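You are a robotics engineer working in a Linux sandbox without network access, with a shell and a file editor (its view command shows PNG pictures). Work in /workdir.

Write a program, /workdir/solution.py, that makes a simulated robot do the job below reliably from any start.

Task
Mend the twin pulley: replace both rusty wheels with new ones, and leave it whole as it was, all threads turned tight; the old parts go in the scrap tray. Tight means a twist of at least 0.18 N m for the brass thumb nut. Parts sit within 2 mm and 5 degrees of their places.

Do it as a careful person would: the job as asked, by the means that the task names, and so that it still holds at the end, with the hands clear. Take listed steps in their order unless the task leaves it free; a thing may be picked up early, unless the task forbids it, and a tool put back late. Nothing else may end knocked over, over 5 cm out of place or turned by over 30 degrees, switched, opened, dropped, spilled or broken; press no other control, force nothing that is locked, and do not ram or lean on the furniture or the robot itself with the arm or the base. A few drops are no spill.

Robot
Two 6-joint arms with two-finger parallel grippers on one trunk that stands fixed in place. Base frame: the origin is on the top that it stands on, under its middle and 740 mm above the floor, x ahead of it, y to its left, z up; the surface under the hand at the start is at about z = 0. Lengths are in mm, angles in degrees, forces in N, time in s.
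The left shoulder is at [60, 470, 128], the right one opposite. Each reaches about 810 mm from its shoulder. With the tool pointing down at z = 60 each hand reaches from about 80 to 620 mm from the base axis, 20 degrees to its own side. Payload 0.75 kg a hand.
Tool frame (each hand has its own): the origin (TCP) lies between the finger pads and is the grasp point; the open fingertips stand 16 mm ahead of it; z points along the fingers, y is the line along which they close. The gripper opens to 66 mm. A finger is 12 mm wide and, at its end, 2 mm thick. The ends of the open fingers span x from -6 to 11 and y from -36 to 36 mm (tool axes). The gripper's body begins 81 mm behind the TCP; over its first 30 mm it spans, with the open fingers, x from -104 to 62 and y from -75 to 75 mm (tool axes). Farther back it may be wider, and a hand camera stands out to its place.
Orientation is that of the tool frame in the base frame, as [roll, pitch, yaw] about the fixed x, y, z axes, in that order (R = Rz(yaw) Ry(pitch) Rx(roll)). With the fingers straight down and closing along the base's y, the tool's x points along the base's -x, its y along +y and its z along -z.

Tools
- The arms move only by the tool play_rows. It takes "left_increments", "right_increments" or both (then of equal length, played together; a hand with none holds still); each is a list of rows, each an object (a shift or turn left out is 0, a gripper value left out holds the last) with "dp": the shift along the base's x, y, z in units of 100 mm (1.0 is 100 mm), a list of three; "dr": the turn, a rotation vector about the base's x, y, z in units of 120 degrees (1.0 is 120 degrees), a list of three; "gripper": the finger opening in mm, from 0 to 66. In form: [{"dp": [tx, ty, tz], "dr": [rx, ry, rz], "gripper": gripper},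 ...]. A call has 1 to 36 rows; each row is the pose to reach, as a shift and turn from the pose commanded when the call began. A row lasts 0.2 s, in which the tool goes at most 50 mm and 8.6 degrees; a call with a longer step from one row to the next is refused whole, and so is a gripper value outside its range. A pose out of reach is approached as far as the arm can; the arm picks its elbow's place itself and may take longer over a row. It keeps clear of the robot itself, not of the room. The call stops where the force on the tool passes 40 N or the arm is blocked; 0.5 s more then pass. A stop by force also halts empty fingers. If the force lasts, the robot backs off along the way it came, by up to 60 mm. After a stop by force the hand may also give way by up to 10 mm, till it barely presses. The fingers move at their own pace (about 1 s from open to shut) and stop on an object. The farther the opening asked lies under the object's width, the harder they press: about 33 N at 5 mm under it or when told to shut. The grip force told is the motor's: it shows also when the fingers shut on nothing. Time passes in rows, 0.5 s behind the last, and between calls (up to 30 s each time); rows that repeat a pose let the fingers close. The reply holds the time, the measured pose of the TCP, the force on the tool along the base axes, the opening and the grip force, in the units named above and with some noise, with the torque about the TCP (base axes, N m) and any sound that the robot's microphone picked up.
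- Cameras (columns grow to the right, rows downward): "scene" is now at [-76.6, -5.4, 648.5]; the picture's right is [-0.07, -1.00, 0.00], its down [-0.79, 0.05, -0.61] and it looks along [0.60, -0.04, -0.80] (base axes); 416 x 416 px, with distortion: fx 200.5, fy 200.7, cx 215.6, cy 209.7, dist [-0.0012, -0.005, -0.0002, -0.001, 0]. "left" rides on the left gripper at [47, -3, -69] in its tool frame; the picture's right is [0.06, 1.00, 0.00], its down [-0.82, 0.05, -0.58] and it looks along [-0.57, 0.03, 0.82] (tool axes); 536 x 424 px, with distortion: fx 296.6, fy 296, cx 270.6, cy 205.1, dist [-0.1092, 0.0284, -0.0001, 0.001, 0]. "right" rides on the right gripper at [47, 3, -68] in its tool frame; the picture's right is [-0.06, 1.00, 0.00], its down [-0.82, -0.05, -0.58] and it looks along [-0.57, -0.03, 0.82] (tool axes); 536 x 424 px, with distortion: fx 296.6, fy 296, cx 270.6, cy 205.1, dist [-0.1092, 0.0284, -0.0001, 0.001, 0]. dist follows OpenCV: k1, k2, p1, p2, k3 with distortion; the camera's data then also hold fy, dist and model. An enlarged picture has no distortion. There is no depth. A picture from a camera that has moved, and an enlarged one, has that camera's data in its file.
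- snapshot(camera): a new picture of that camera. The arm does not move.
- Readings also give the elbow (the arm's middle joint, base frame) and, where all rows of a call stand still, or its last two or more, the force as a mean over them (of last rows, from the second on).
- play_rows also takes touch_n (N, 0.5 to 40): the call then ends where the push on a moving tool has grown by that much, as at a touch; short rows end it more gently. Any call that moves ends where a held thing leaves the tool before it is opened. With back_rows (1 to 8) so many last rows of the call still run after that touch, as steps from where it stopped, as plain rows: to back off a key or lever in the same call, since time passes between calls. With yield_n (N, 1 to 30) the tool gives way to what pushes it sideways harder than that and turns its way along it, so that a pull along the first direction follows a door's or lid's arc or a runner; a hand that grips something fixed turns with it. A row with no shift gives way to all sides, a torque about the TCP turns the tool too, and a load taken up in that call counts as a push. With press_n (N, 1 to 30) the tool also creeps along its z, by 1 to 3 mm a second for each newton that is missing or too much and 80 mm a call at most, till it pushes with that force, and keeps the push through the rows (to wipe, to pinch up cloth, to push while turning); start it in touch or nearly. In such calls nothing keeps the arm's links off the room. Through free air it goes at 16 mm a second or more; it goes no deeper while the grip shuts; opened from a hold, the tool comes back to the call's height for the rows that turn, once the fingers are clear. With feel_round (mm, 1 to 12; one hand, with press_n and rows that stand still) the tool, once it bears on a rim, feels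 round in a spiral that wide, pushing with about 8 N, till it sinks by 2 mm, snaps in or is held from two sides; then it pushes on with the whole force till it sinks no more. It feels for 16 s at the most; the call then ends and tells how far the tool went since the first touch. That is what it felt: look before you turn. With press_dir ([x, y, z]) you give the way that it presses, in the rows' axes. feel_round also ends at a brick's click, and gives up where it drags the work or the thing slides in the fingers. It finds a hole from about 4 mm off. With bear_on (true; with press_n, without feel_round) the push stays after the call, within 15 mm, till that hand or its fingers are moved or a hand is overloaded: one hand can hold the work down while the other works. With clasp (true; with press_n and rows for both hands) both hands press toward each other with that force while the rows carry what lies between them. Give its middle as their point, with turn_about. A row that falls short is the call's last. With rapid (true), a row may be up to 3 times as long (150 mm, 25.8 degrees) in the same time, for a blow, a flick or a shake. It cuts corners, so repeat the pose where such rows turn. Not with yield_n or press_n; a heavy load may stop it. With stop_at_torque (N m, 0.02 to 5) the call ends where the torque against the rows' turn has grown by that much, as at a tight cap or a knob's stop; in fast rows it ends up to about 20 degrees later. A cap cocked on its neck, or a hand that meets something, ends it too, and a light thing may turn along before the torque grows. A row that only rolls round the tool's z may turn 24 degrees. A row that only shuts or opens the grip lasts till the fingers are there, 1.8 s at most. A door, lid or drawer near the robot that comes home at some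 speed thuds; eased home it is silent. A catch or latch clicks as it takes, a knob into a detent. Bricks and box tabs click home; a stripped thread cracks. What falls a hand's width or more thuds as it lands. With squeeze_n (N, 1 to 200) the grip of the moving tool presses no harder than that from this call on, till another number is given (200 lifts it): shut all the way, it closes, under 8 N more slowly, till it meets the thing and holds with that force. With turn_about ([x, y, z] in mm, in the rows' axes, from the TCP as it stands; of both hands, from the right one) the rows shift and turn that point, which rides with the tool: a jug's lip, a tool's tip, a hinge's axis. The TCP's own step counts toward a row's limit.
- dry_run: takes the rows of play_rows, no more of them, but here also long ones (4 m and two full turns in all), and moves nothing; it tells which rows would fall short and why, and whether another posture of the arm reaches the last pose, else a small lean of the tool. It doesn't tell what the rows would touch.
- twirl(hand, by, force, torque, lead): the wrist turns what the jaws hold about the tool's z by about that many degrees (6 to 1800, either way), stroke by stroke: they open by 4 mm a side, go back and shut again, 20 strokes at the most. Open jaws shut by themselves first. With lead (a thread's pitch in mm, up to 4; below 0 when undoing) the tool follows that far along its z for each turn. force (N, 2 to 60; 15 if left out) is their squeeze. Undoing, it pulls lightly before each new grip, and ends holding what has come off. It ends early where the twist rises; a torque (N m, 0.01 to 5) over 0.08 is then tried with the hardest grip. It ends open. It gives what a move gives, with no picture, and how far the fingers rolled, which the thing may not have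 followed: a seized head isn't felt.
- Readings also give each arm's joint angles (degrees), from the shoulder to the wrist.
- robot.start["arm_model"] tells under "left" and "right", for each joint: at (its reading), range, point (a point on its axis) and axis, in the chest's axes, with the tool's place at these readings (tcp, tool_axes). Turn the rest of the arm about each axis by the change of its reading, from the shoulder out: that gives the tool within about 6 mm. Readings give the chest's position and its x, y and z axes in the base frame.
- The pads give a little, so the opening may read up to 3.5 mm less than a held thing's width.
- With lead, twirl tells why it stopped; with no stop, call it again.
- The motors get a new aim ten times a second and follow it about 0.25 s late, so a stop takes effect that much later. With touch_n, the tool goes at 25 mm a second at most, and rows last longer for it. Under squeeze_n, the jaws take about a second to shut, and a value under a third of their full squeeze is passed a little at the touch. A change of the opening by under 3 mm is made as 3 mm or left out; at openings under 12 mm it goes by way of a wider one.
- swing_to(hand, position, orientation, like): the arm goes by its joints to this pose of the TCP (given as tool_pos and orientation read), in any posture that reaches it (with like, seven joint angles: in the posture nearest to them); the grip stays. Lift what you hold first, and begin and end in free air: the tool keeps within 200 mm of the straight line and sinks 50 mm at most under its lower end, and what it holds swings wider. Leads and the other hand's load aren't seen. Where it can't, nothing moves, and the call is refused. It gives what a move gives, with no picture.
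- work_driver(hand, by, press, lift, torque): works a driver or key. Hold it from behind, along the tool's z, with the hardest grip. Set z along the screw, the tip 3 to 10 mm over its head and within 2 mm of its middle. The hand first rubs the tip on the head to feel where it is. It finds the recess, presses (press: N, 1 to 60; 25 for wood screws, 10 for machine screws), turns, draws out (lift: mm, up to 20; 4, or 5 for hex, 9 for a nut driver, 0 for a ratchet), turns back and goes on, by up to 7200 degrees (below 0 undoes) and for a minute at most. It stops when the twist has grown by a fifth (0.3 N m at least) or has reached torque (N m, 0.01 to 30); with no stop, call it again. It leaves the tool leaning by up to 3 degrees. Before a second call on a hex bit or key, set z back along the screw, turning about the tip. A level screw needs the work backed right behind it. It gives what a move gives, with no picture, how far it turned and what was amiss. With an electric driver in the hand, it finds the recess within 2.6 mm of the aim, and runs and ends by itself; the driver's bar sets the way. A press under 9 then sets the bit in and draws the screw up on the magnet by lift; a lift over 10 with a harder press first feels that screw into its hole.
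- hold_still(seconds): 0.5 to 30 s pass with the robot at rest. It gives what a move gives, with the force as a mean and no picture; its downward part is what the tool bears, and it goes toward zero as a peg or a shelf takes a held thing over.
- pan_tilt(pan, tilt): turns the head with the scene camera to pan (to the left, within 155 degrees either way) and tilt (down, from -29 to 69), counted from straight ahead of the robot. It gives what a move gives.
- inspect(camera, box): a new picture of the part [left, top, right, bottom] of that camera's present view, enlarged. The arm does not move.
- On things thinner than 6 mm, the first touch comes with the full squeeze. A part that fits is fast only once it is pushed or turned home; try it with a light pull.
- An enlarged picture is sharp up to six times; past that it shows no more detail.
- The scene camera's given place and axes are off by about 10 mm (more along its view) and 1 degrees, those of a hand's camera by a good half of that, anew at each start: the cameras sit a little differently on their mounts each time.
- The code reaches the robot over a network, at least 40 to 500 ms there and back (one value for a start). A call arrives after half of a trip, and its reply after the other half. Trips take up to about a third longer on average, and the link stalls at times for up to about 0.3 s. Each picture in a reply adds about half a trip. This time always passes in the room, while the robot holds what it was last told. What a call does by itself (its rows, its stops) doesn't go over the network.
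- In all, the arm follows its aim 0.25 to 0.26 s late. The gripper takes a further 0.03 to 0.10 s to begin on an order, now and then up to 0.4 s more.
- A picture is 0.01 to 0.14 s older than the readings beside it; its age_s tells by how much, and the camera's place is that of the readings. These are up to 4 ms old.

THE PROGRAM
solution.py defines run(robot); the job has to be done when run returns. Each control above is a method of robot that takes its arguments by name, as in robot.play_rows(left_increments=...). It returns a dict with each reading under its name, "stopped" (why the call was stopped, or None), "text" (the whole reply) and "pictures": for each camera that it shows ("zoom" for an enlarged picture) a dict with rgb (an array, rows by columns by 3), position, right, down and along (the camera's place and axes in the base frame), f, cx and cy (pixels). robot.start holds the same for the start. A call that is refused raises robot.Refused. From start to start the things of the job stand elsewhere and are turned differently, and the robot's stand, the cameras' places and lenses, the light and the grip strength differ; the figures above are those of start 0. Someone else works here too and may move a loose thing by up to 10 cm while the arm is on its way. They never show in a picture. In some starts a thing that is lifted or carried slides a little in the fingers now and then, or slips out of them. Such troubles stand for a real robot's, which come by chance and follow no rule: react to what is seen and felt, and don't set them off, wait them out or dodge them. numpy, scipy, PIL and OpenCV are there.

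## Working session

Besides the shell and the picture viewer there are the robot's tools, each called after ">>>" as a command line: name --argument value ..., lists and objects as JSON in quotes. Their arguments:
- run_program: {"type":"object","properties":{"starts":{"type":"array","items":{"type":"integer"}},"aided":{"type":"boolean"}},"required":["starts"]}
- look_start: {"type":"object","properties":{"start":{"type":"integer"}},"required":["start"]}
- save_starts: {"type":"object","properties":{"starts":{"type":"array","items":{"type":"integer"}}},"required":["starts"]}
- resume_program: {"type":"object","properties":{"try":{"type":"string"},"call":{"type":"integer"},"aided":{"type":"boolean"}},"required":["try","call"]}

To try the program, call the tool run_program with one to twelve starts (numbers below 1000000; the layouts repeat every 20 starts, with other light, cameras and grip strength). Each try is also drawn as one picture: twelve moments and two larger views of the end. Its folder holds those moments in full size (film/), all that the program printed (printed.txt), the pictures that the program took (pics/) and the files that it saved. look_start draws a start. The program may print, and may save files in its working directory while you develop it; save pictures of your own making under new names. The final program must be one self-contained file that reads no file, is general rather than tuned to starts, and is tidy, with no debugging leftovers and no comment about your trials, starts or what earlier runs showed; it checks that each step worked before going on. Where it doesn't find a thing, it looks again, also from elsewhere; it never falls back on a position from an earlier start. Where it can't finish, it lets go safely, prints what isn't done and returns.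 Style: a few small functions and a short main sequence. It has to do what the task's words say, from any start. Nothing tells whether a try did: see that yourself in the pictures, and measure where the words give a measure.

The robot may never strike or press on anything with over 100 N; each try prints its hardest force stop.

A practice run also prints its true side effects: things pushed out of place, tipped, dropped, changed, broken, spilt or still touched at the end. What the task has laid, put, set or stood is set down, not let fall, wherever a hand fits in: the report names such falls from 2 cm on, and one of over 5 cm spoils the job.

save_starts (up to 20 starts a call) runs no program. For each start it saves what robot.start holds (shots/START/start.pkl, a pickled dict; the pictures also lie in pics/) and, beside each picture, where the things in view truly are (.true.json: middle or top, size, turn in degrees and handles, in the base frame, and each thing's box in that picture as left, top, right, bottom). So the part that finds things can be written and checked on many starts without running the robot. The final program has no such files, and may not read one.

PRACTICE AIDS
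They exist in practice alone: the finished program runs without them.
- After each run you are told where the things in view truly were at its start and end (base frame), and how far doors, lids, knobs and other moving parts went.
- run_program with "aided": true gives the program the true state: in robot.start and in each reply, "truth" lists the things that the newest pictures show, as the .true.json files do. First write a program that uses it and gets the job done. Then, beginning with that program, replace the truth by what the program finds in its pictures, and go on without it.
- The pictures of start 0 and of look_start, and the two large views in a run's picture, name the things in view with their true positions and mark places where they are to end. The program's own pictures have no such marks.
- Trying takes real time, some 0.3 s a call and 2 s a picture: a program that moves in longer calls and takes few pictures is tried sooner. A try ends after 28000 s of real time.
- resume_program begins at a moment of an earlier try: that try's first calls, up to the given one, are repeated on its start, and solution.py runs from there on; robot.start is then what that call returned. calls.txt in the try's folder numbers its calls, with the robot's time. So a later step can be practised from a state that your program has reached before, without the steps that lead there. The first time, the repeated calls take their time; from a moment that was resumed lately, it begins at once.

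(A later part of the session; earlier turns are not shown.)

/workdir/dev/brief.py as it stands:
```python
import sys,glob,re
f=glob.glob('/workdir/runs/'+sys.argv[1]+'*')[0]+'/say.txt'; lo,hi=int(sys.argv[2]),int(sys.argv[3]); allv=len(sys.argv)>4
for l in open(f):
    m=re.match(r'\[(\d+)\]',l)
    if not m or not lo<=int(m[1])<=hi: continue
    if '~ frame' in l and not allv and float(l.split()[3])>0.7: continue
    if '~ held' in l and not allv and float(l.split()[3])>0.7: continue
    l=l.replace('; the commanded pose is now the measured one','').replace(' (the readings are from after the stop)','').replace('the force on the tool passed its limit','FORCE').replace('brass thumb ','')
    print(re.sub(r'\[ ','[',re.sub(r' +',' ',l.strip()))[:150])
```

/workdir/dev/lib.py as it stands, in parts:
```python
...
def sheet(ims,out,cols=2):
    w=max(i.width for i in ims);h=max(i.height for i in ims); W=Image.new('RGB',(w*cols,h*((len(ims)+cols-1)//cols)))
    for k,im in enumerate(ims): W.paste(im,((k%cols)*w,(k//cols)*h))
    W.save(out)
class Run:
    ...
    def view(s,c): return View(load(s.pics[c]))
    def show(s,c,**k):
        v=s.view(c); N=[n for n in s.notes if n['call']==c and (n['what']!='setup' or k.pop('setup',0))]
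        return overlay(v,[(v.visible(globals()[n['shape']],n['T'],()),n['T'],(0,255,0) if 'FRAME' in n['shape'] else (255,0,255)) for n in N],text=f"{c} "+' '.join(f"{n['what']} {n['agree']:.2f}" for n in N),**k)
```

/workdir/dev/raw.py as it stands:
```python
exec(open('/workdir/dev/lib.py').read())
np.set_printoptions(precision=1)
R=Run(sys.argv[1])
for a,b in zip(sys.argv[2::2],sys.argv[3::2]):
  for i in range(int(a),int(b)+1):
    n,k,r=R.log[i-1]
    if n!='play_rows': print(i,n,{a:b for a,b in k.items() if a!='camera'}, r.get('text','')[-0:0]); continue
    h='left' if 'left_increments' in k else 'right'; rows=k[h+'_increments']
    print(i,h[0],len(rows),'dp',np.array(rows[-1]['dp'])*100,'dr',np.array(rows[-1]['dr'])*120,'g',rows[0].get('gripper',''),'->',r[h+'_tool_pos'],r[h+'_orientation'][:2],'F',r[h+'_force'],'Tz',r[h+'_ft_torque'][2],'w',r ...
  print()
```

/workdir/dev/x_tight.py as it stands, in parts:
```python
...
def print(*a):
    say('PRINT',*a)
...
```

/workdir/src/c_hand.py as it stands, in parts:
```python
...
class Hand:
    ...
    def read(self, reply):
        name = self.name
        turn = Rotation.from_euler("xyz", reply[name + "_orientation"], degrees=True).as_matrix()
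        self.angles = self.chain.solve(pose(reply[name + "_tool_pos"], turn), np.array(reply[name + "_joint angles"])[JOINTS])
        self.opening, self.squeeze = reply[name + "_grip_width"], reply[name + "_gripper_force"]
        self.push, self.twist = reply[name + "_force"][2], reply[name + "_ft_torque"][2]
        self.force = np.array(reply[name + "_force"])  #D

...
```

>>> run_program --starts '[160,161,162,163,164,165,166,167]' --aided true

```text
start 160: the program ran to its end; ended at 927 s after 611 calls; force stops 9, the hardest at 47 N; side effects: sp scrap was pushed out of place; sp scrap is still touched; picture: runs/021_start160/film.png
truly, at the start (base frame, mm): new wheel middle [276.0, -268.0, 6.0], turned -166.0 degrees; new wheel middle [141.0, -208.0, 6.0], turned -126.0 degrees; pulley cover plate middle [290.0, -80.0, 53.0], turned -90.0 degrees; brass thumb nut middle [290.0, -80.0, 64.0], turned -90.0 degrees; rusty wheel middle [290.0, -40.0, 34.0], turned -90.0 degrees; rusty wheel middle [290.0, -120.0, 34.0], turned -90.0 degrees; scrap tray top [280.0, 230.0, 4.0], turned -90.0 degrees; leaflet middle [529.0, -85.0, 133.0], turned -88.0 degrees; scrap tray middle [280.0, 230.0, 14.0], turned -90.0 degrees
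truly, at the end (base frame, mm): 
208 234 collar OK [] draws 0 troubles 0 []
248 276 collar OK [] draws 0 troubles 0 []
288 319 collar OK [] draws 0 troubles 0 []
333 391 collar OK [] draws 1 troubles 1 ['d in row 2 (right hand']
407 437 mb nut OK [] draws 0 troubles 0 []
451 483  wheel OK [] draws 0 troubles 0 []
500 609  wheel FAIL [] draws 0 troubles 9 ['ipped in the left hand', 'ipped in the left hand', ' in row 4 (left hand):']

start 161: the program ran to its end; ended at 372 s after 227 calls; force stops 0; side effects: none; picture: runs/021_start161/film.png
truly, at the start (base frame, mm): new wheel middle [301.0, -316.0, 6.0], turned 97.0 degrees; new wheel middle [221.0, -216.0, 6.0], turned 111.0 degrees; pulley cover plate middle [290.0, 20.0, 53.0], turned -90.0 degrees; brass thumb nut middle [290.0, 20.0, 64.0], turned -90.0 degrees; rusty wheel middle [290.0, 60.0, 34.0], turned -90.0 degrees; rusty wheel middle [290.0, -20.0, 34.0], turned -90.0 degrees; scrap tray top [280.0, 330.0, 4.0], turned -90.0 degrees; scrap tray middle [280.0, 330.0, 14.0], turned -90.0 degrees; leaflet middle [569.0, -46.0, 133.0], turned -91.0 degrees
truly, at the end (base frame, mm): new wheel middle [301.0, -316.0, 6.0], turned 97.0 degrees; new wheel middle [221.0, -216.0, 6.0], turned 111.0 degrees; pulley cover plate middle [290.0, 20.0, 53.0], turned -90.0 degrees; brass thumb nut middle [469.0, 30.0, 16.0], turned -143.0 degrees; rusty wheel middle [290.0, 60.0, 34.0], turned -90.0 degrees; rusty wheel middle [290.0, -20.0, 34.0], turned -90.0 degrees; scrap tray top [280.0, 330.0, 4.0], turned -90.0 degrees; scrap tray middle [280.0, 330.0, 14.0], turned -90.0 degrees; leaflet middle [569.0, -46.0, 133.0], turned -91.0 degrees
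CRASH AssertionError() []

start 162: the program ran to its end; ended at 1117 s after 758 calls; force stops 0; side effects: none; picture: runs/021_start162/film.png
truly, at the start (base frame, mm): new wheel middle [295.0, -340.0, 6.0], turned -172.0 degrees; new wheel middle [226.0, -261.0, 6.0], turned 148.0 degrees; pulley cover plate middle [240.0, -30.0, 53.0], turned -90.0 degrees; brass thumb nut middle [240.0, -30.0, 64.0], turned -90.0 degrees; rusty wheel middle [240.0, 10.0, 34.0], turned -90.0 degrees; rusty wheel middle [240.0, -70.0, 34.0], turned -90.0 degrees; scrap tray top [230.0, 280.0, 4.0], turned -90.0 degrees; leaflet middle [515.0, -62.0, 133.0], turned -74.0 degrees; scrap tray middle [230.0, 280.0, 14.0], turned -90.0 degrees
truly, at the end (base frame, mm): new wheel middle [295.0, -340.0, 6.0], turned -172.0 degrees; steel collar middle [167.0, -187.0, 4.0], turned 148.0 degrees; new wheel middle [226.0, -261.0, 6.0], turned 148.0 degrees; steel collar middle [327.0, -167.0, 4.0], turned -26.0 degrees; pulley cover plate middle [96.0, -179.0, 4.0], turned -90.0 degrees; rusty wheel middle [225.0, 230.0, 10.0], turned -125.0 degrees; rusty wheel middle [226.0, 311.0, 10.0], turned 10.0 degrees; scrap tray top [227.0, 280.0, 4.0], turned -89.0 degrees; scrap tray middle [227.0, 280.0, 14.0], turned -89.0 degrees
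187 218 collar OK [([-2, 39, 43], 0), ([14, 183, 3], 0)] draws 0 troubles 0 []
231 258 collar OK [([-2, 39, 43], 0), ([87, 28, 3], 0)] draws 0 troubles 0 []
269 310 collar OK [([-117, -62, 3], 0), ([94, -132, 3], 0)] draws 0 troubles 0 []
324 352 collar OK [([2, -59, 43], 0), ([94, -132, 3], 0)] draws 0 troubles 0 []
367 642 mb nut FAIL [([-186, 21, 14], 82)] draws 0 troubles 9 [' is nowhere to be seen', 'ed the brass thumb nut', 'ed the brass thumb nut']
657 687  wheel OK [([-2, 39, 33], 0), ([-75, 162, 5], 180)] draws 0 troubles 0 []
701 756  wheel OK [([-49, 355, 21], 0), ([-29, 342, 9], 180)] draws 0 troubles 1 [' is nowhere to be seen']

start 163: the program ran to its end; ended at 719 s after 514 calls; force stops 0; side effects: none; picture: runs/021_start163/film.png
truly, at the start (base frame, mm): new wheel middle [137.0, -105.0, 6.0], turned 121.0 degrees; new wheel middle [261.0, -276.0, 6.0], turned -115.0 degrees; pulley cover plate middle [240.0, -80.0, 53.0], turned -90.0 degrees; brass thumb nut middle [240.0, -80.0, 64.0], turned -90.0 degrees; rusty wheel middle [240.0, -40.0, 34.0], turned -90.0 degrees; rusty wheel middle [240.0, -120.0, 34.0], turned -90.0 degrees; scrap tray top [230.0, 230.0, 4.0], turned -90.0 degrees; leaflet middle [502.0, -30.0, 133.0], turned -95.0 degrees; scrap tray middle [230.0, 230.0, 14.0], turned -90.0 degrees
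truly, at the end (base frame, mm): new wheel middle [137.0, -105.0, 6.0], turned 121.0 degrees; steel collar middle [115.0, -246.0, 4.0], turned 56.0 degrees; new wheel middle [261.0, -276.0, 6.0], turned -115.0 degrees; steel collar middle [178.0, -250.0, 4.0], turned 82.0 degrees; pulley cover plate middle [26.0, -199.0, 4.0], turned -90.0 degrees; brass thumb nut middle [59.0, 208.0, 7.0], turned -30.0 degrees; rusty wheel middle [229.0, 185.0, 10.0], turned -17.0 degrees; rusty wheel middle [226.0, 264.0, 10.0], turned -121.0 degrees; scrap tray top [224.0, 233.0, 4.0], turned -89.0 degrees; scrap tray middle [224.0, 233.0, 14.0], turned -89.0 degrees
183 213 collar OK [([2, 39, 43], 0), ([-60, -8, 3], 0)] draws 0 troubles 0 []
227 257 collar OK [([2, 39, 43], 0), ([-32, -161, 3], 0)] draws 0 troubles 0 []
269 303 collar OK [([-77, 85, 3], 180), ([-70, -166, 3], 0)] draws 0 troubles 0 []
319 365 collar OK [([1, -96, 28], 146), ([-70, -166, 3], 0)] draws 0 troubles 0 []
381 408 mb nut OK [([-54, 87, 6], 180)] draws 0 troubles 0 []
421 450  wheel OK [([2, 39, 33], 0), ([17, 195, 5], 0)] draws 0 troubles 0 []
465 513  wheel OK [([8, 306, 17], 20), ([5, 344, 9], 0)] draws 0 troubles 0 []

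start 164: the program ran to its end; ended at 1219 s after 963 calls; force stops 3, the hardest at 54 N; side effects: sp scrap was pushed out of place; picture: runs/021_start164/film.png
truly, at the start (base frame, mm): new wheel middle [405.0, -347.0, 6.0], turned -100.0 degrees; new wheel middle [141.0, -304.0, 6.0], turned 153.0 degrees; pulley cover plate middle [340.0, -30.0, 53.0], turned -90.0 degrees; brass thumb nut middle [340.0, -30.0, 64.0], turned -90.0 degrees; rusty wheel middle [340.0, 10.0, 34.0], turned -90.0 degrees; rusty wheel middle [340.0, -70.0, 34.0], turned -90.0 degrees; scrap tray top [330.0, 280.0, 4.0], turned -90.0 degrees; leaflet middle [592.0, -55.0, 133.0], turned -107.0 degrees; scrap tray middle [330.0, 280.0, 14.0], turned -90.0 degrees
truly, at the end (base frame, mm): new wheel middle [405.0, -347.0, 6.0], turned -100.0 degrees; steel collar middle [353.0, -126.0, 31.0], turned -92.0 degrees; new wheel middle [141.0, -304.0, 6.0], turned 153.0 degrees; steel collar middle [236.0, -201.0, 4.0], turned 36.0 degrees; pulley cover plate middle [308.0, -249.0, 4.0], turned -90.0 degrees; brass thumb nut middle [129.0, 167.0, 7.0], turned -21.0 degrees; rusty wheel middle [454.0, 348.0, 10.0], turned -65.0 degrees; rusty wheel middle [348.0, 362.0, 10.0], turned -167.0 degrees; scrap tray top [405.0, 346.0, 4.0], turned 178.0 degrees; scrap tray middle [405.0, 346.0, 14.0], turned 178.0 degrees
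183 215 collar OK [([0, 40, 44], 0), ([-138, -86, 4], 180)] draws 0 troubles 0 []
228 290 collar OK [([0, 40, 44], 0), ([-6, -88, 33], 180)] draws 0 troubles 0 []
302 450 collar FAIL [([13, -96, 31], 90)] draws 0 troubles 9 [' longer under the hand', 'issed the steel collar', 'issed the steel collar']
474 582 mb nut OK [([-332, 361, 15], 90)] draws 0 troubles 4 ['as unable to get there', ' in row 2 (left hand):', 'as unable to get there']
596 880  wheel OK [([0, 40, 34], 0), ([-25, 256, 10], 0)] draws 0 troubles 7 [' in row 2 (left hand):', ' is nowhere to be seen', ' is nowhere to be seen']
896 962  wheel OK [([13, 375, 22], 0), ([8, 392, 10], 0)] draws 0 troubles 1 [' is nowhere to be seen']

start 165: the program ran to its end; ended at 192 s after 140 calls; force stops 0; side effects: none; picture: runs/021_start165/film.png
truly, at the start (base frame, mm): new wheel middle [189.0, -32.0, 6.0], turned 54.0 degrees; new wheel middle [295.0, -272.0, 6.0], turned -42.0 degrees; pulley cover plate middle [290.0, 20.0, 53.0], turned -90.0 degrees; brass thumb nut middle [290.0, 20.0, 64.0], turned -90.0 degrees; rusty wheel middle [290.0, 60.0, 34.0], turned -90.0 degrees; rusty wheel middle [290.0, -20.0, 34.0], turned -90.0 degrees; scrap tray top [280.0, 330.0, 4.0], turned -90.0 degrees; scrap tray middle [280.0, 330.0, 14.0], turned -90.0 degrees; leaflet middle [541.0, 55.0, 133.0], turned -83.0 degrees
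truly, at the end (base frame, mm): new wheel middle [189.0, -32.0, 6.0], turned 54.0 degrees; new wheel middle [295.0, -272.0, 6.0], turned -42.0 degrees; pulley cover plate middle [290.0, 20.0, 53.0], turned -90.0 degrees; brass thumb nut middle [213.0, 19.0, 7.0], turned -161.0 degrees; rusty wheel middle [290.0, -20.0, 34.0], turned -90.0 degrees; scrap tray top [280.0, 330.0, 4.0], turned -90.0 degrees; leaflet middle [541.0, 55.0, 133.0], turned -83.0 degrees; scrap tray middle [280.0, 330.0, 14.0], turned -90.0 degrees
CRASH KeyError('held') [('persist', 1308), ('unscrew', 1195), ('set_aside', 1128), ('pick', 1035), ('locate', 933), ('spot', 901), ('plausible', 886)]

start 166: the program ran to its end; ended at 798 s after 579 calls; force stops 0; side effects: none; picture: runs/021_start166/film.png
truly, at the start (base frame, mm): new wheel middle [363.0, -149.0, 6.0], turned -42.0 degrees; new wheel middle [154.0, 27.0, 6.0], turned 163.0 degrees; pulley cover plate middle [340.0, 70.0, 53.0], turned -90.0 degrees; brass thumb nut middle [340.0, 70.0, 64.0], turned -90.0 degrees; rusty wheel middle [340.0, 110.0, 34.0], turned -90.0 degrees; rusty wheel middle [340.0, 30.0, 34.0], turned -90.0 degrees; scrap tray top [330.0, 380.0, 4.0], turned -90.0 degrees; leaflet middle [535.0, -43.0, 133.0], turned -89.0 degrees; scrap tray middle [330.0, 380.0, 14.0], turned -90.0 degrees
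truly, at the end (base frame, mm): new wheel middle [363.0, -149.0, 6.0], turned -42.0 degrees; steel collar middle [250.0, 204.0, 4.0], turned -103.0 degrees; new wheel middle [154.0, 27.0, 6.0], turned 163.0 degrees; steel collar middle [352.0, 69.0, 37.0], turned -81.0 degrees; pulley cover plate middle [176.0, 232.0, 4.0], turned -90.0 degrees; brass thumb nut middle [247.0, 140.0, 15.0], turned -163.0 degrees; rusty wheel middle [330.0, 333.0, 10.0], turned -146.0 degrees; rusty wheel middle [326.0, 413.0, 10.0], turned -127.0 degrees; scrap tray top [329.0, 372.0, 4.0], turned -89.0 degrees; scrap tray middle [329.0, 372.0, 14.0], turned -89.0 degrees
180 265 collar FAIL [([0, 40, 44], 0), ([12, 0, 37], 90)] draws 0 troubles 3 [' is nowhere to be seen', ' is nowhere to be seen', ' is nowhere to be seen']
276 303 collar OK [([6, 19, 44], 0), ([12, -1, 37], 90)] draws 0 troubles 0 []
317 348 collar OK [([-83, -59, 4], 0), ([12, -1, 37], 90)] draws 0 troubles 0 []
364 463 mb nut OK [([-3, 29, 55], 72)] draws 0 troubles 1 [' is nowhere to be seen']
480 512  wheel OK [([0, 40, 34], 0), ([-25, 255, 10], 0)] draws 0 troubles 0 []
525 578  wheel OK [([-1, 300, 17], 16), ([-12, 342, 10], 0)] draws 0 troubles 0 []

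start 167: the program ran to its end; ended at 309 s after 207 calls; force stops 0; side effects: none; picture: runs/021_start167/film.png
truly, at the start (base frame, mm): new wheel middle [260.0, -345.0, 6.0], turned 161.0 degrees; new wheel middle [252.0, -155.0, 6.0], turned -140.0 degrees; pulley cover plate middle [290.0, 20.0, 53.0], turned -90.0 degrees; brass thumb nut middle [290.0, 20.0, 64.0], turned -90.0 degrees; rusty wheel middle [290.0, 60.0, 34.0], turned -90.0 degrees; rusty wheel middle [290.0, -20.0, 34.0], turned -90.0 degrees; scrap tray top [280.0, 330.0, 4.0], turned -90.0 degrees; leaflet middle [484.0, 54.0, 133.0], turned -90.0 degrees; scrap tray middle [280.0, 330.0, 14.0], turned -90.0 degrees
truly, at the end (base frame, mm): new wheel middle [260.0, -345.0, 6.0], turned 161.0 degrees; new wheel middle [252.0, -155.0, 6.0], turned -140.0 degrees; pulley cover plate middle [290.0, 20.0, 53.0], turned -90.0 degrees; brass thumb nut middle [-53.0, -379.0, 15.0], turned 47.0 degrees; rusty wheel middle [290.0, 60.0, 34.0], turned -90.0 degrees; rusty wheel middle [290.0, -20.0, 34.0], turned -90.0 degrees; scrap tray top [280.0, 330.0, 4.0], turned -90.0 degrees; scrap tray middle [280.0, 330.0, 14.0], turned -90.0 degrees
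CRASH AssertionError() []
```

```bash
cd /workdir && for s in 161 165 167; do echo == $s; python3 dev/brief.py 021_start$s 112 230 | head -40; done; cat dev/slips.py
```

```text
== 161
[112] felt -9.90 [3.2 -3.3 -8.1]
[114] pulled 62.26 [1.5 -0.5 -5. ]
[118] ~ measure nut 0.86 [0. 0. 1.] [-0.9 1. 0. ]
[118] nut height 62.85 [([290.0, 20.0, 70.0], 0)]
[120] line [0.8 0.3] 5.86 0.25
[123] take nut 28.90 [0.4 0.8 19.7] [-0.3 -0.6 3.7]
[129] pulled 75.21 [2. -2.5 -1.4]
[131] stopped stopped in row 9 (left hand): the held thing left the tool []
[132] PRINT the nut slipped in the left hand
[134] ~ spot nut lost nothing
[139] ~ spot nut 0.78 [-9.3 57.3 36. ] [-15.7 10.8 -0.1]
[139] seen [295.7 -46.7 36. ] 19.02 [([469.0, 30.0, 16.0], 130)]
[141] ~ spot nut fallen nothing [([469.0, 30.0, 16.0], 130)]
[158] ~ spot nut lost nothing
[161] ~ spot nut lost nothing
[163] ~ spot nut lost nothing
[163] PRINT the nut is nowhere to be seen
[165] ~ spot nut lost nothing
[170] ~ spot nut 0.58 [-16.4 43. 52.4] [-1.6 25. 0. ]
[170] seen [292.9 -62.5 52.4] 25.03 [([469.0, 30.0, 16.0], 130)]
[172] ~ spot nut fallen nothing [([469.0, 30.0, 16.0], 130)]
[189] ~ spot nut lost nothing
[192] ~ spot nut lost nothing
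[194] ~ spot nut 0.70 [-7.7 0.3 31.5] [17.2 -2.9 0.2]
[194] seen [287.2 90.6 31.5] 17.42 [([469.0, 30.0, 16.0], 130)]
[196] ~ spot nut fallen nothing [([469.0, 30.0, 16.0], 130)]
[196] PRINT the nut is nowhere to be seen
[198] ~ spot nut lost nothing
[203] ~ spot nut lost nothing
[220] ~ spot nut lost nothing
[223] ~ spot nut lost nothing
[225] ~ spot nut 0.69 [1.9 -7.1 28.9] [-9.8 -2. -0. ]
[225] seen [298.5 86.3 28.9] 10.00 [([469.0, 30.0, 16.0], 130)]
[227] ~ spot nut fallen nothing [([469.0, 30.0, 16.0], 130)]
[227] PRINT the nut is nowhere to be seen
== 165
[113] felt -9.62 [3.1 -6.2 -13.5]
[115] pulled 62.74 [0.5 -2.8 -5.9]
[119] ~ measure nut 0.84 [0.1 0. 1. ] [-0.5 1.3 0. ]
[119] nut height 63.39 [([290.0, 20.0, 70.0], 0)]
[121] line [-2.5 0.1] 12.67 0.30
[123] line [-0.5 0.5] 6.58 0.75
[128] take nut 28.30 [-0.3 -0.4 17.5] [0.8 -2.3 -0.7]
[132] pulled 76.13 [1.3 -3.5 -0.6]
[134] stopped stopped in row 1 (left hand): the held thing left the tool []
[134] PRINT the left arm was stopped in row 1 (left hand): the held thing left the tool
[136] ~ spot nut held nothing
== 167
[112] take nut 28.60 [2.2 0.1 19.1] [-1. 2.4 0.3]
[114] felt -10.00 [1.6 -3.7 -8.1]
[116] pulled 63.26 [1.4 -2.3 -6.6]
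[120] ~ measure nut 0.86 [0.1 -0. 1.1] [-0.1 1.3 0. ]
[120] nut height 63.53 [([290.0, 20.0, 70.0], 0)]
[122] line [-0.2 1.3] 9.72 0.62
[124] line [-0.8 0.4] 9.15 0.77
[128] take nut 28.60 [2.2 0.4 18.6] [-0.1 2.4 1.9]
[134] pulled 75.74 [1.6 -1.9 -0.4]
[136] stopped stopped in row 10 (left hand): the held thing left the tool []
[137] PRINT the nut slipped in the left hand
[139] ~ spot nut lost nothing
[151] ~ spot nut 0.70 [21.2 12.2 13.7] [-127.8 0.1 126.7]
[151] seen [-56.9 -394.9 13.7] 90.49 [([-58.0, -384.0, 16.0], 96)]
[152] stopped None ["row 5 (row 5: the arm would meet the robot's body; short by 4.0 mm and 6.0 degrees)"]
[153] ~ spot nut 0.66 [-0.2 -2.3 -0.1] [-1.1 0.2 -0. ]
[153] seen [-56. -392.8 13.9] 90.70 [([-58.0, -384.0, 16.0], 95)]
[154] stopped None ["row 1 (row 1: the arm would meet the robot's body; short by 3.0 mm and 3.0 degrees)"]
[155] ~ spot nut 0.64 [0.1 -0.1 0.1] [0.9 0.3 0. ]
[155] seen [-56.1 -392.6 13.8] 90.97 [([-58.0, -384.0, 16.0], 95)]
[156] stopped None ["row 2 (row 2: the arm would meet the robot's body; short by 8.0 mm and 10.0 degrees)"]
[157] stopped None ["row 1 (row 1: the arm would meet the robot's body; short by 5.0 mm and 1.0 degrees)"]
[157] PRINT the right arm was unable to get there
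[158] stopped None ["row 1 (row 1: the arm would meet the robot's body; short by 5.0 mm and 4.0 degrees)"]
[159] ~ spot nut 0.64 [0.4 -0.2 -0.4] [0.9 0.6 0. ]
[159] seen [-55.6 -392.5 13.4] 91.58 [([-58.0, -384.0, 15.0], 94)]
[160] stopped None ["row 1 (row 1: the arm would meet the robot's body; short by 4.0 mm and 4.0 degrees)"]
[161] ~ spot nut 0.58 [17.1 -5.5 6.6] [-119.4 0.8 134.5]
[161] seen [-59.3 -385.2 -3.8] 8.40 [([-58.0, -384.0, 15.0], 94)]
[163] stopped None ["row 5 (row 5: the arm would meet the robot's body; short by 6.0 mm and 0.0 degrees)"]
[163] PRINT the right arm was unable to get there
[166] ~ spot nut 0.57 [1.6 4. -7.5] [-3.9 -14. 0.1]
[166] seen [-55.4 -382.4 -11. ] 22.63 [([-57.0, -384.0, 15.0], 92)]
[168] ~ spot nut 0.59 [0.8 -0.5 0.1] [-1.4 -4.3 0. ]
[168] seen [-54.9 -383. -10.6] 27.15 [([-57.0, -383.0, 15.0], 91)]
[170] stopped None ["row 6 (row 6: the arm would meet the robot's body; short by 7.0 mm and 0.0 degrees)"]
[170] PRINT the right arm was unable to get there
[173] ~ spot nut 0.68 [-2. 0.4 -3.4] [-4.3 2.2 -0. ]
[173] seen [-55. -382.9 -14.6] 26.17 [([-53.0, -379.0, 15.0], 90)]
[175] ~ spot nut 0.58 [2.6 2.8 2.1] [0.9 0.1 0. ]
exec(open('/workdir/dev/lib.py').read())
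np.set_printoptions(precision=0)
for pat in sys.argv[1:]:
  for d in sorted(glob.glob('/workdir/runs/'+pat+'*')):
    if not os.path.exists(d+'/log.pkl'): continue
    log=pickle.load(open(d+'/log.pkl','rb'))['log']; says=open(d+'/say.txt').read().split('\n') if os.path.exists(d+'/say.txt') else []
    for i,(n,k,r) in enumerate(log):
        if n=='play_rows' and 'held thing' in str(r['stopped']):
            h='left' if 'left_increments' in k else 'right'; rows=k[h+'_increments']
            prev=[e for _,_,e in log[:i] if h+'_tool_pos' in e][-1]
            tk=[l for l in says if ' take ' in l and int(l[1:l.index(']')])<=i][-1:]
            P=np.array([row['dp'] for row in rows])*100; Q=np.array([row['dr'] for row in rows])*120
            name=' '.join(tk[0].split()[2:4]).split()[0] if tk else ''
            before=[(t['name'][-12:],t['centre'],t['tilt']) for t in r.get('truth',[]) if 'centre' in t]
            later=[e for a,_,e in log[i+1:i+12] if 'truth' in e][-1:]
            print(os.path.basename(d),i+1,r['stopped'][11:18],'of',len(rows),'maxstep',norm(np.diff(P,axis=0),axis=1).max().round(),norm(np.diff(Q,axis=0),axis=1).max().round(),'from',np.array(prev[h+'_tool_pos']),'to',np.array(r[h+'_tool_pos']),'w',r[h+'_grip_width'],'t',r['t'],tk and tk[0][:50])
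```

```bash
cd /workdir && python3 dev/slips.py 00 01 020 021 | sed 's/maxstep//' | cut -c1-170; python3 dev/raw.py 021_start165 131 135; python3 dev/raw.py 021_start161 129 133;  python3 dev/raw.py 021_start167 134 138
```

```text
012_start100 35 row 2 ( of 2  13.0 0.0 from [291. -81.  82.] to [290. -80. 110.] w 0.0 t 48.1 [31] take brass thumb nut 28.80 [-1.1 -0.5 19.6]
012_start101 189 row 6 ( of 6  23.0 0.0 from [ 304. -310.   17.] to [ 306. -310.  110.] w 26.2 t 268.0 [188] take new wheel 49.30 [ 5.6 -3.2 18.1]
012_start101 223 row 5 ( of 5  28.0 0.0 from [ 326. -328.   17.] to [ 329. -326.  107.] w 6.6 t 300.3 [188] take new wheel 49.30 [ 5.6 -3.2 18.1]
013_start100 297 row 5 ( of 8  13.0 1.0 from [279. -81.  72.] to [279. -80.  94.] w 10.1 t 366.5 [273] take brass thumb nut 29.20 [ 1.7 -0.7 17.8] 
013_start101 274 row 5 ( of 8  12.0 1.0 from [279.  17.  74.] to [276.  16.  91.] w 6.1 t 328.1 [265] take brass thumb nut 28.90 [-0.9  0.  17.7] 
013_start110 268 row 5 ( of 7  8.0 0.0 from [184. -71.  76.] to [183. -71. 103.] w 8.0 t 332.3 [236] take brass thumb nut 29.20 [-3.3  0.4 18.3] 
015_start100 447 row 8 ( of 12  39.0 1.0 from [ 328. -413.  107.] to [ 303. -196.  108.] w 0.0 t 543.2 [445] take cover plate 32.80 [-24.9  -2.5  17.7] [
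015_start101 222 row 11  of 16  39.0 2.0 from [290. -21. 110.] to [295. 275. 140.] w 1.9 t 271.7 [220] take rusty wheel 49.50 [ 1.8 -0.1 16.5] [-0.
015_start101 296 row 9 ( of 13  39.0 3.0 from [283. 363. 104.] to [ 70. 235. 108.] w 0.9 t 358.5 [277] take rusty wheel 49.30 [ 0.8 -1.3 16.9] [1.4
015_start110 169 row 7 ( of 13  39.0 6.0 from [189. -40. 111.] to [ 35. -99. 115.] w 0.0 t 221.6 [167] take steel collar 20.80 [ 1.2  0.2 17.5] [-0
015_start110 430 row 6 ( of 9  36.0 5.0 from [ 242. -252.  113.] to [ 206. -133.  110.] w 0.0 t 531.4 [428] take steel collar 20.60 [ 0.5 -0.9 16.9] [-0
018_start129 430 row 10  of 14  15.0 17.0 from [ 243. -136.  111.] to [312. -61. 109.] w 0.0 t 593.9 [428] take brass thumb nut 28.40 [-1.6 -1.  17.1] 
018_start131 426 row 10  of 14  14.0 15.0 from [ 138. -154.  110.] to [218. -97. 109.] w 0.0 t 508.1 [424] take brass thumb nut 28.10 [-3.5 -0.2 18.2] 
019_start100 244 row 6 ( of 7  20.0 0.0 from [185. -15.  15.] to [186. -18. 100.] w 5.4 t 322.2 [243] take rusty wheel 49.30 [ 2.7 -1.8 17.4] [-0.
019_start101 256 row 6 ( of 7  20.0 0.0 from [ 305. -316.   16.] to [ 306. -315.  100.] w 1.4 t 338.6 [255] take new wheel 49.00 [ 2.9  1.8 17.4] [-0.5 
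019_start110 246 row 8 ( of 17  21.0 7.0 from [112.  86. 108.] to [150. 175. 122.] w 1.9 t 324.6 [244] take rusty wheel 49.40 [ 3.9 -1.6 18.8] [0.5
019_start131 134 row 12  of 15  12.0 15.0 from [239. -81. 110.] to [ 153. -141.  117.] w 0.0 t 168.8 [127] take brass thumb nut 28.90 [ 1.6  0.1 18. ] 
019_start131 170 row 9 ( of 9  9.0 1.0 from [ 239. -103.   64.] to [ 239. -102.  111.] w 0.0 t 210.6 [169] take cover plate 32.60 [-22.8   0.3  16.8] [
019_start131 276 row 1 ( of 3  4.0 0.0 from [140.  78.  35.] to [141.  78.  35.] w 17.0 t 343.2 [271] take rusty wheel 49.20 [ 4.2  0.7 16.8] [-0.
019_start131 373 row 5 ( of 7  20.0 0.0 from [ 304. -360.   16.] to [ 306. -358.   79.] w 8.1 t 471.2 [372] take new wheel 49.20 [ 1.8 -0.9 18. ] [-2.2 
019_start139 408 row 6 ( of 7  20.0 0.0 from [  98. -234.   16.] to [  99. -230.   97.] w 0.0 t 596.3 [407] take steel collar 20.50 [ 5.  -1.2 18.2] [-1
020_start154 322 row 4 ( of 4  17.0 1.0 from [294.  15.  77.] to [295.  15. 107.] w 0.0 t 450.6 [286] take rusty wheel 49.20 [ 3.5 -0.1 21.3] [ 0.
020_start154 526 row 5 ( of 6  17.0 1.0 from [238. -97. 112.] to [283. -52. 115.] w 0.0 t 690.2 [524] take cover plate 32.60 [-23.    6.7  23. ] [
021_start160 145 row 8 ( of 21  22.0 1.0 from [ 289. -109.  106.] to [ 306. -194.  112.] w 0.0 t 219.2 [143] take cover plate 32.50 [-26.2  -0.3  16.7] [
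021_start160 167 row 19  of 20  22.0 1.0 from [ 372. -130.  105.] to [ 339. -401.  119.] w 0.0 t 252.1 [165] take cover plate 32.50 [-25.   -0.1  17.4] [
021_start161 131 row 9 ( of 16  15.0 15.0 from [290.  21. 110.] to [338.  88. 114.] w 0.0 t 213.7 [123] take brass thumb nut 28.90 [ 0.4  0.8 19.7] 
021_start165 134 row 1 ( of 5  0.0 0.0 from [285.  12. 112.] to [285.  12. 114.] w 0.0 t 183.5 [128] take brass thumb nut 28.30 [-0.3 -0.4 17.5] 
021_start167 136 row 10  of 14  17.0 18.0 from [288.  15. 106.] to [220. 100. 115.] w 0.0 t 213.0 [128] take brass thumb nut 28.60 [ 2.2  0.4 18.6] 
131 l 2 dp [ 0.1 -0.2  5.6] dr [-0.6 -0.3 -0. ] g  -> [285.2, 11.2, 93.5] [-178.7, -3.5] F [1.3, -3.5, -0.6] Tz -0.03 w 28.3 
132 snapshot {} 
133 l 3 dp [ 0.6 -1.3 21.7] dr [-0.5 -0.3 -0.1] g  -> [284.9, 11.5, 111.8] [-178.7, -3.5] F [-0.6, -0.1, -1.4] Tz -0.04 w 29.2 
134 l 5 dp [0. 0. 0.] dr [0. 0. 0.] g  -> [284.9, 11.6, 113.7] [-178.6, -3.7] F [0.6, -1.1, -1.1] Tz 0.0 w 0.0 stopped in row 1 (left hand): the held t
135 l 13 dp [-0.9 -0.1 -6.3] dr [   3.9   -7.4 -156.7] g 47.0 -> [285.3, 13.3, 109.7] [-179.4, -0.7] F [-1.9, 2.9, -0.3] Tz 0.04 w 47.3 

129 snapshot {} 
130 l 3 dp [ 1.7 -3.5 20.6] dr [-0.8 -0.4 -0.2] g  -> [289.7, 20.9, 109.5] [179.1, -2.4] F [0.8, -1.0, -1.8] Tz -0.02 w 28.9 
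131 l 16 dp [ 93.4 132.8  -3. ] dr [   1.4  -10.8 -157.2] g  -> [338.2, 87.6, 113.5] [-177.8, -2.7] F [1.7, -2.2, -0.2] Tz 0.03 w 0.0 stopped in row 9 (left hand): the held t
132 l 5 dp [0. 0. 0.] dr [0. 0. 0.] g  -> [338.4, 88.0, 113.5] [-177.9, -2.5] F [0.4, -0.7, -0.1] Tz -0.03 w 0.0 
133 l 7 dp [-33.1 -16.7  31.1] dr [ -0.7  -3.6 -77. ] g 66.0 -> [306.2, 73.2, 136.9] [-177.0, -1.5] F [0.0, 0.9, -0.5] Tz 0.05 w 66.0 

134 snapshot {} 
135 l 3 dp [ 0.4 -0.8 18.4] dr [-0.3 -0.1 -0. ] g  -> [288.4, 14.9, 105.9] [-176.4, -0.5] F [-0.1, -0.5, -1.8] Tz 0.0 w 28.3 
136 l 14 dp [-100.2  123.8   -5.5] dr [  11.6   -8.6 -165.8] g  -> [220.0, 100.1, 114.8] [-179.5, 3.6] F [0.9, -2.6, -0.1] Tz 0.05 w 0.0 stopped in row 10 (left hand): the held 
137 l 5 dp [0. 0. 0.] dr [0. 0. 0.] g  -> [219.9, 100.5, 114.8] [-179.6, 3.5] F [-0.2, 0.2, -0.1] Tz 0.02 w 0.0 
138 l 3 dp [  2.3 -33.7  15.6] dr [ 0.8  1.1 21.1] g 66.0 -> [223.8, 69.6, 129.5] [179.6, 2.7] F [-0.6, 3.3, 0.2] Tz -0.04 w 66.1 
```

```bash
cd /workdir && python3 - <<'E'
exec(open('/workdir/dev/lib.py').read())
ims=[]
for r,lo,hi in (('021_start161',132,160),('021_start167',137,156),('021_start162',367,420)):
    R=Run(r); print(r,[(c,R.log[c-1][0][:3]) for c in R.pics if lo<c<hi])
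print([t for t in Run('021_start161').start['truth'] if 'leaf' in t['name']])
E
python3 dev/brief.py 021_start162 367 470 | head -50
```

```text
021_start161 [(134, 'sna'), (136, 'sna'), (139, 'sna'), (141, 'sna'), (144, 'ins'), (145, 'ins'), (146, 'ins'), (147, 'ins'), (148, 'ins'), (149, 'ins'), (151, 'ins'), (152, 'ins'), (153, 'ins'), (154, 'ins'), (155, 'ins'), (156, 'ins'), (158, 'sna')]
021_start167 [(139, 'sna'), (141, 'sna'), (144, 'ins'), (145, 'ins'), (146, 'ins'), (147, 'ins'), (148, 'ins'), (149, 'ins'), (151, 'sna'), (153, 'sna'), (155, 'sna')]
021_start162 [(368, 'sna'), (371, 'sna'), (373, 'sna'), (376, 'sna'), (378, 'sna'), (381, 'ins'), (382, 'ins'), (383, 'ins'), (384, 'ins'), (385, 'ins'), (386, 'ins'), (388, 'ins'), (389, 'ins'), (390, 'ins'), (391, 'ins'), (392, 'ins'), (393, 'ins'), (395, 'sna'), (397, 'sna'), (400, 'sna'), (402, 'sna'), (404, 'sna'), (407, 'sna'), (409, 'sna'), (412, 'ins'), (413, 'ins'), (414, 'ins'), (415, 'ins'), (416, 'ins'), (417, 'ins'), (419, 'ins')]
[{'name': 'leaflet', 'centre': [569.0, -46.0, 133.0], 'size': [420.0, 193.0, 265.0], 'yaw': -91.0, 'tilt': 0, 'foot_top_z': [0.0, 265.0]}]
[371] ~ spot nut lost nothing
[376] ~ spot nut lost nothing
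[378] ~ spot nut lost nothing
[395] ~ spot nut lost nothing
[397] ~ spot nut lost nothing
[400] ~ spot nut lost nothing
[400] PRINT the nut is nowhere to be seen
[402] ~ spot nut lost nothing
[407] ~ spot nut lost nothing
[409] ~ spot nut lost nothing
[426] ~ spot nut 0.75 [-7.7 -0.7 81.7] [-0. -173.1 1.4]
[426] seen [240. -96.4 81.7] 173.01 [([55.0, 1.0, 15.0], 82)]
[428] ~ spot nut 0.58 [-2. -10.7 10.1] [0. 177.8 1.9]
[428] seen [231.2 -90.1 71.6] 5.24 [([55.0, 1.0, 15.0], 82)]
[430] ~ spot nut 0.65 [0.9 0.1 3.5] [4.5 10. -0.1]
[430] seen [230.6 -91.1 75. ] 14.95 [([55.0, 1.0, 15.0], 82)]
[433] ~ spot nut 0.63 [-2.9 -9.2 3.7] [-5.3 2.6 -0. ]
[433] seen [224.7 -83.7 79. ] 17.67 [([55.0, 1.0, 15.0], 82)]
[435] ~ spot nut 0.66 [6.3 -1.5 5.3] [4.9 -8.2 -0. ]
[435] seen [218.8 -88.8 82.3] 9.41 [([55.0, 1.0, 15.0], 82)]
[435] line [-6.8 -4.3] 3.30 0.77
[437] ~ spot nut 0.75 [3.9 -1. 2.6] [-3.5 -9.6 -0. ]
[437] seen [215.3 -91.3 84.2] 1.63 [([55.0, 1.0, 15.0], 82)]
[437] line [-2.6 -1.9] 6.02 0.42
[439] ~ spot nut 0.67 [1.4 -0.3 0.1] [-0.4 0.1 -0. ]
[439] seen [214.3 -92.3 84.3] 0.40 [([55.0, 1.0, 15.0], 82)]
[439] line [-0.6 -0.5] 5.51 0.74
[444] take nut 0.00 [3.4 -0.5 19.7] [1. 2.1 0. ]
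[445] PRINT the right hand missed the nut
[447] ~ spot nut 0.62 [-5.2 1.9 -11.1] [-27.4 12.3 -0.3]
[447] seen [219.2 -89.6 73.3] 30.00 [([55.0, 1.0, 15.0], 82)]
[449] ~ spot nut fallen nothing [([55.0, 1.0, 15.0], 82)]
[468] ~ spot nut 0.68 [-7. -0.7 83.4] [-0. -174.6 -4.6]
[468] seen [239.6 -96.9 83.4] 173.85 [([55.0, 1.0, 15.0], 83)]
[470] ~ spot nut fallen nothing [([55.0, 1.0, 15.0], 83)]
```

```bash
cd /workdir && python3 - <<'E'
exec(open('/workdir/dev/lib.py').read())
ims=[]
for r,cs in (('021_start161',(136,145,148)),('021_start167',(149,151,155)),('021_start162',(373,385,426))):
    R=Run(r)
    for c in cs:
        v=R.view(c); ims.append(R.show(c,scale=536/v.size[0]))
sheet(ims,'/workdir/dev/m.png',3)
print(v.size,R.view(385).size)
E
```

```text
[536 424] [416 416]
```

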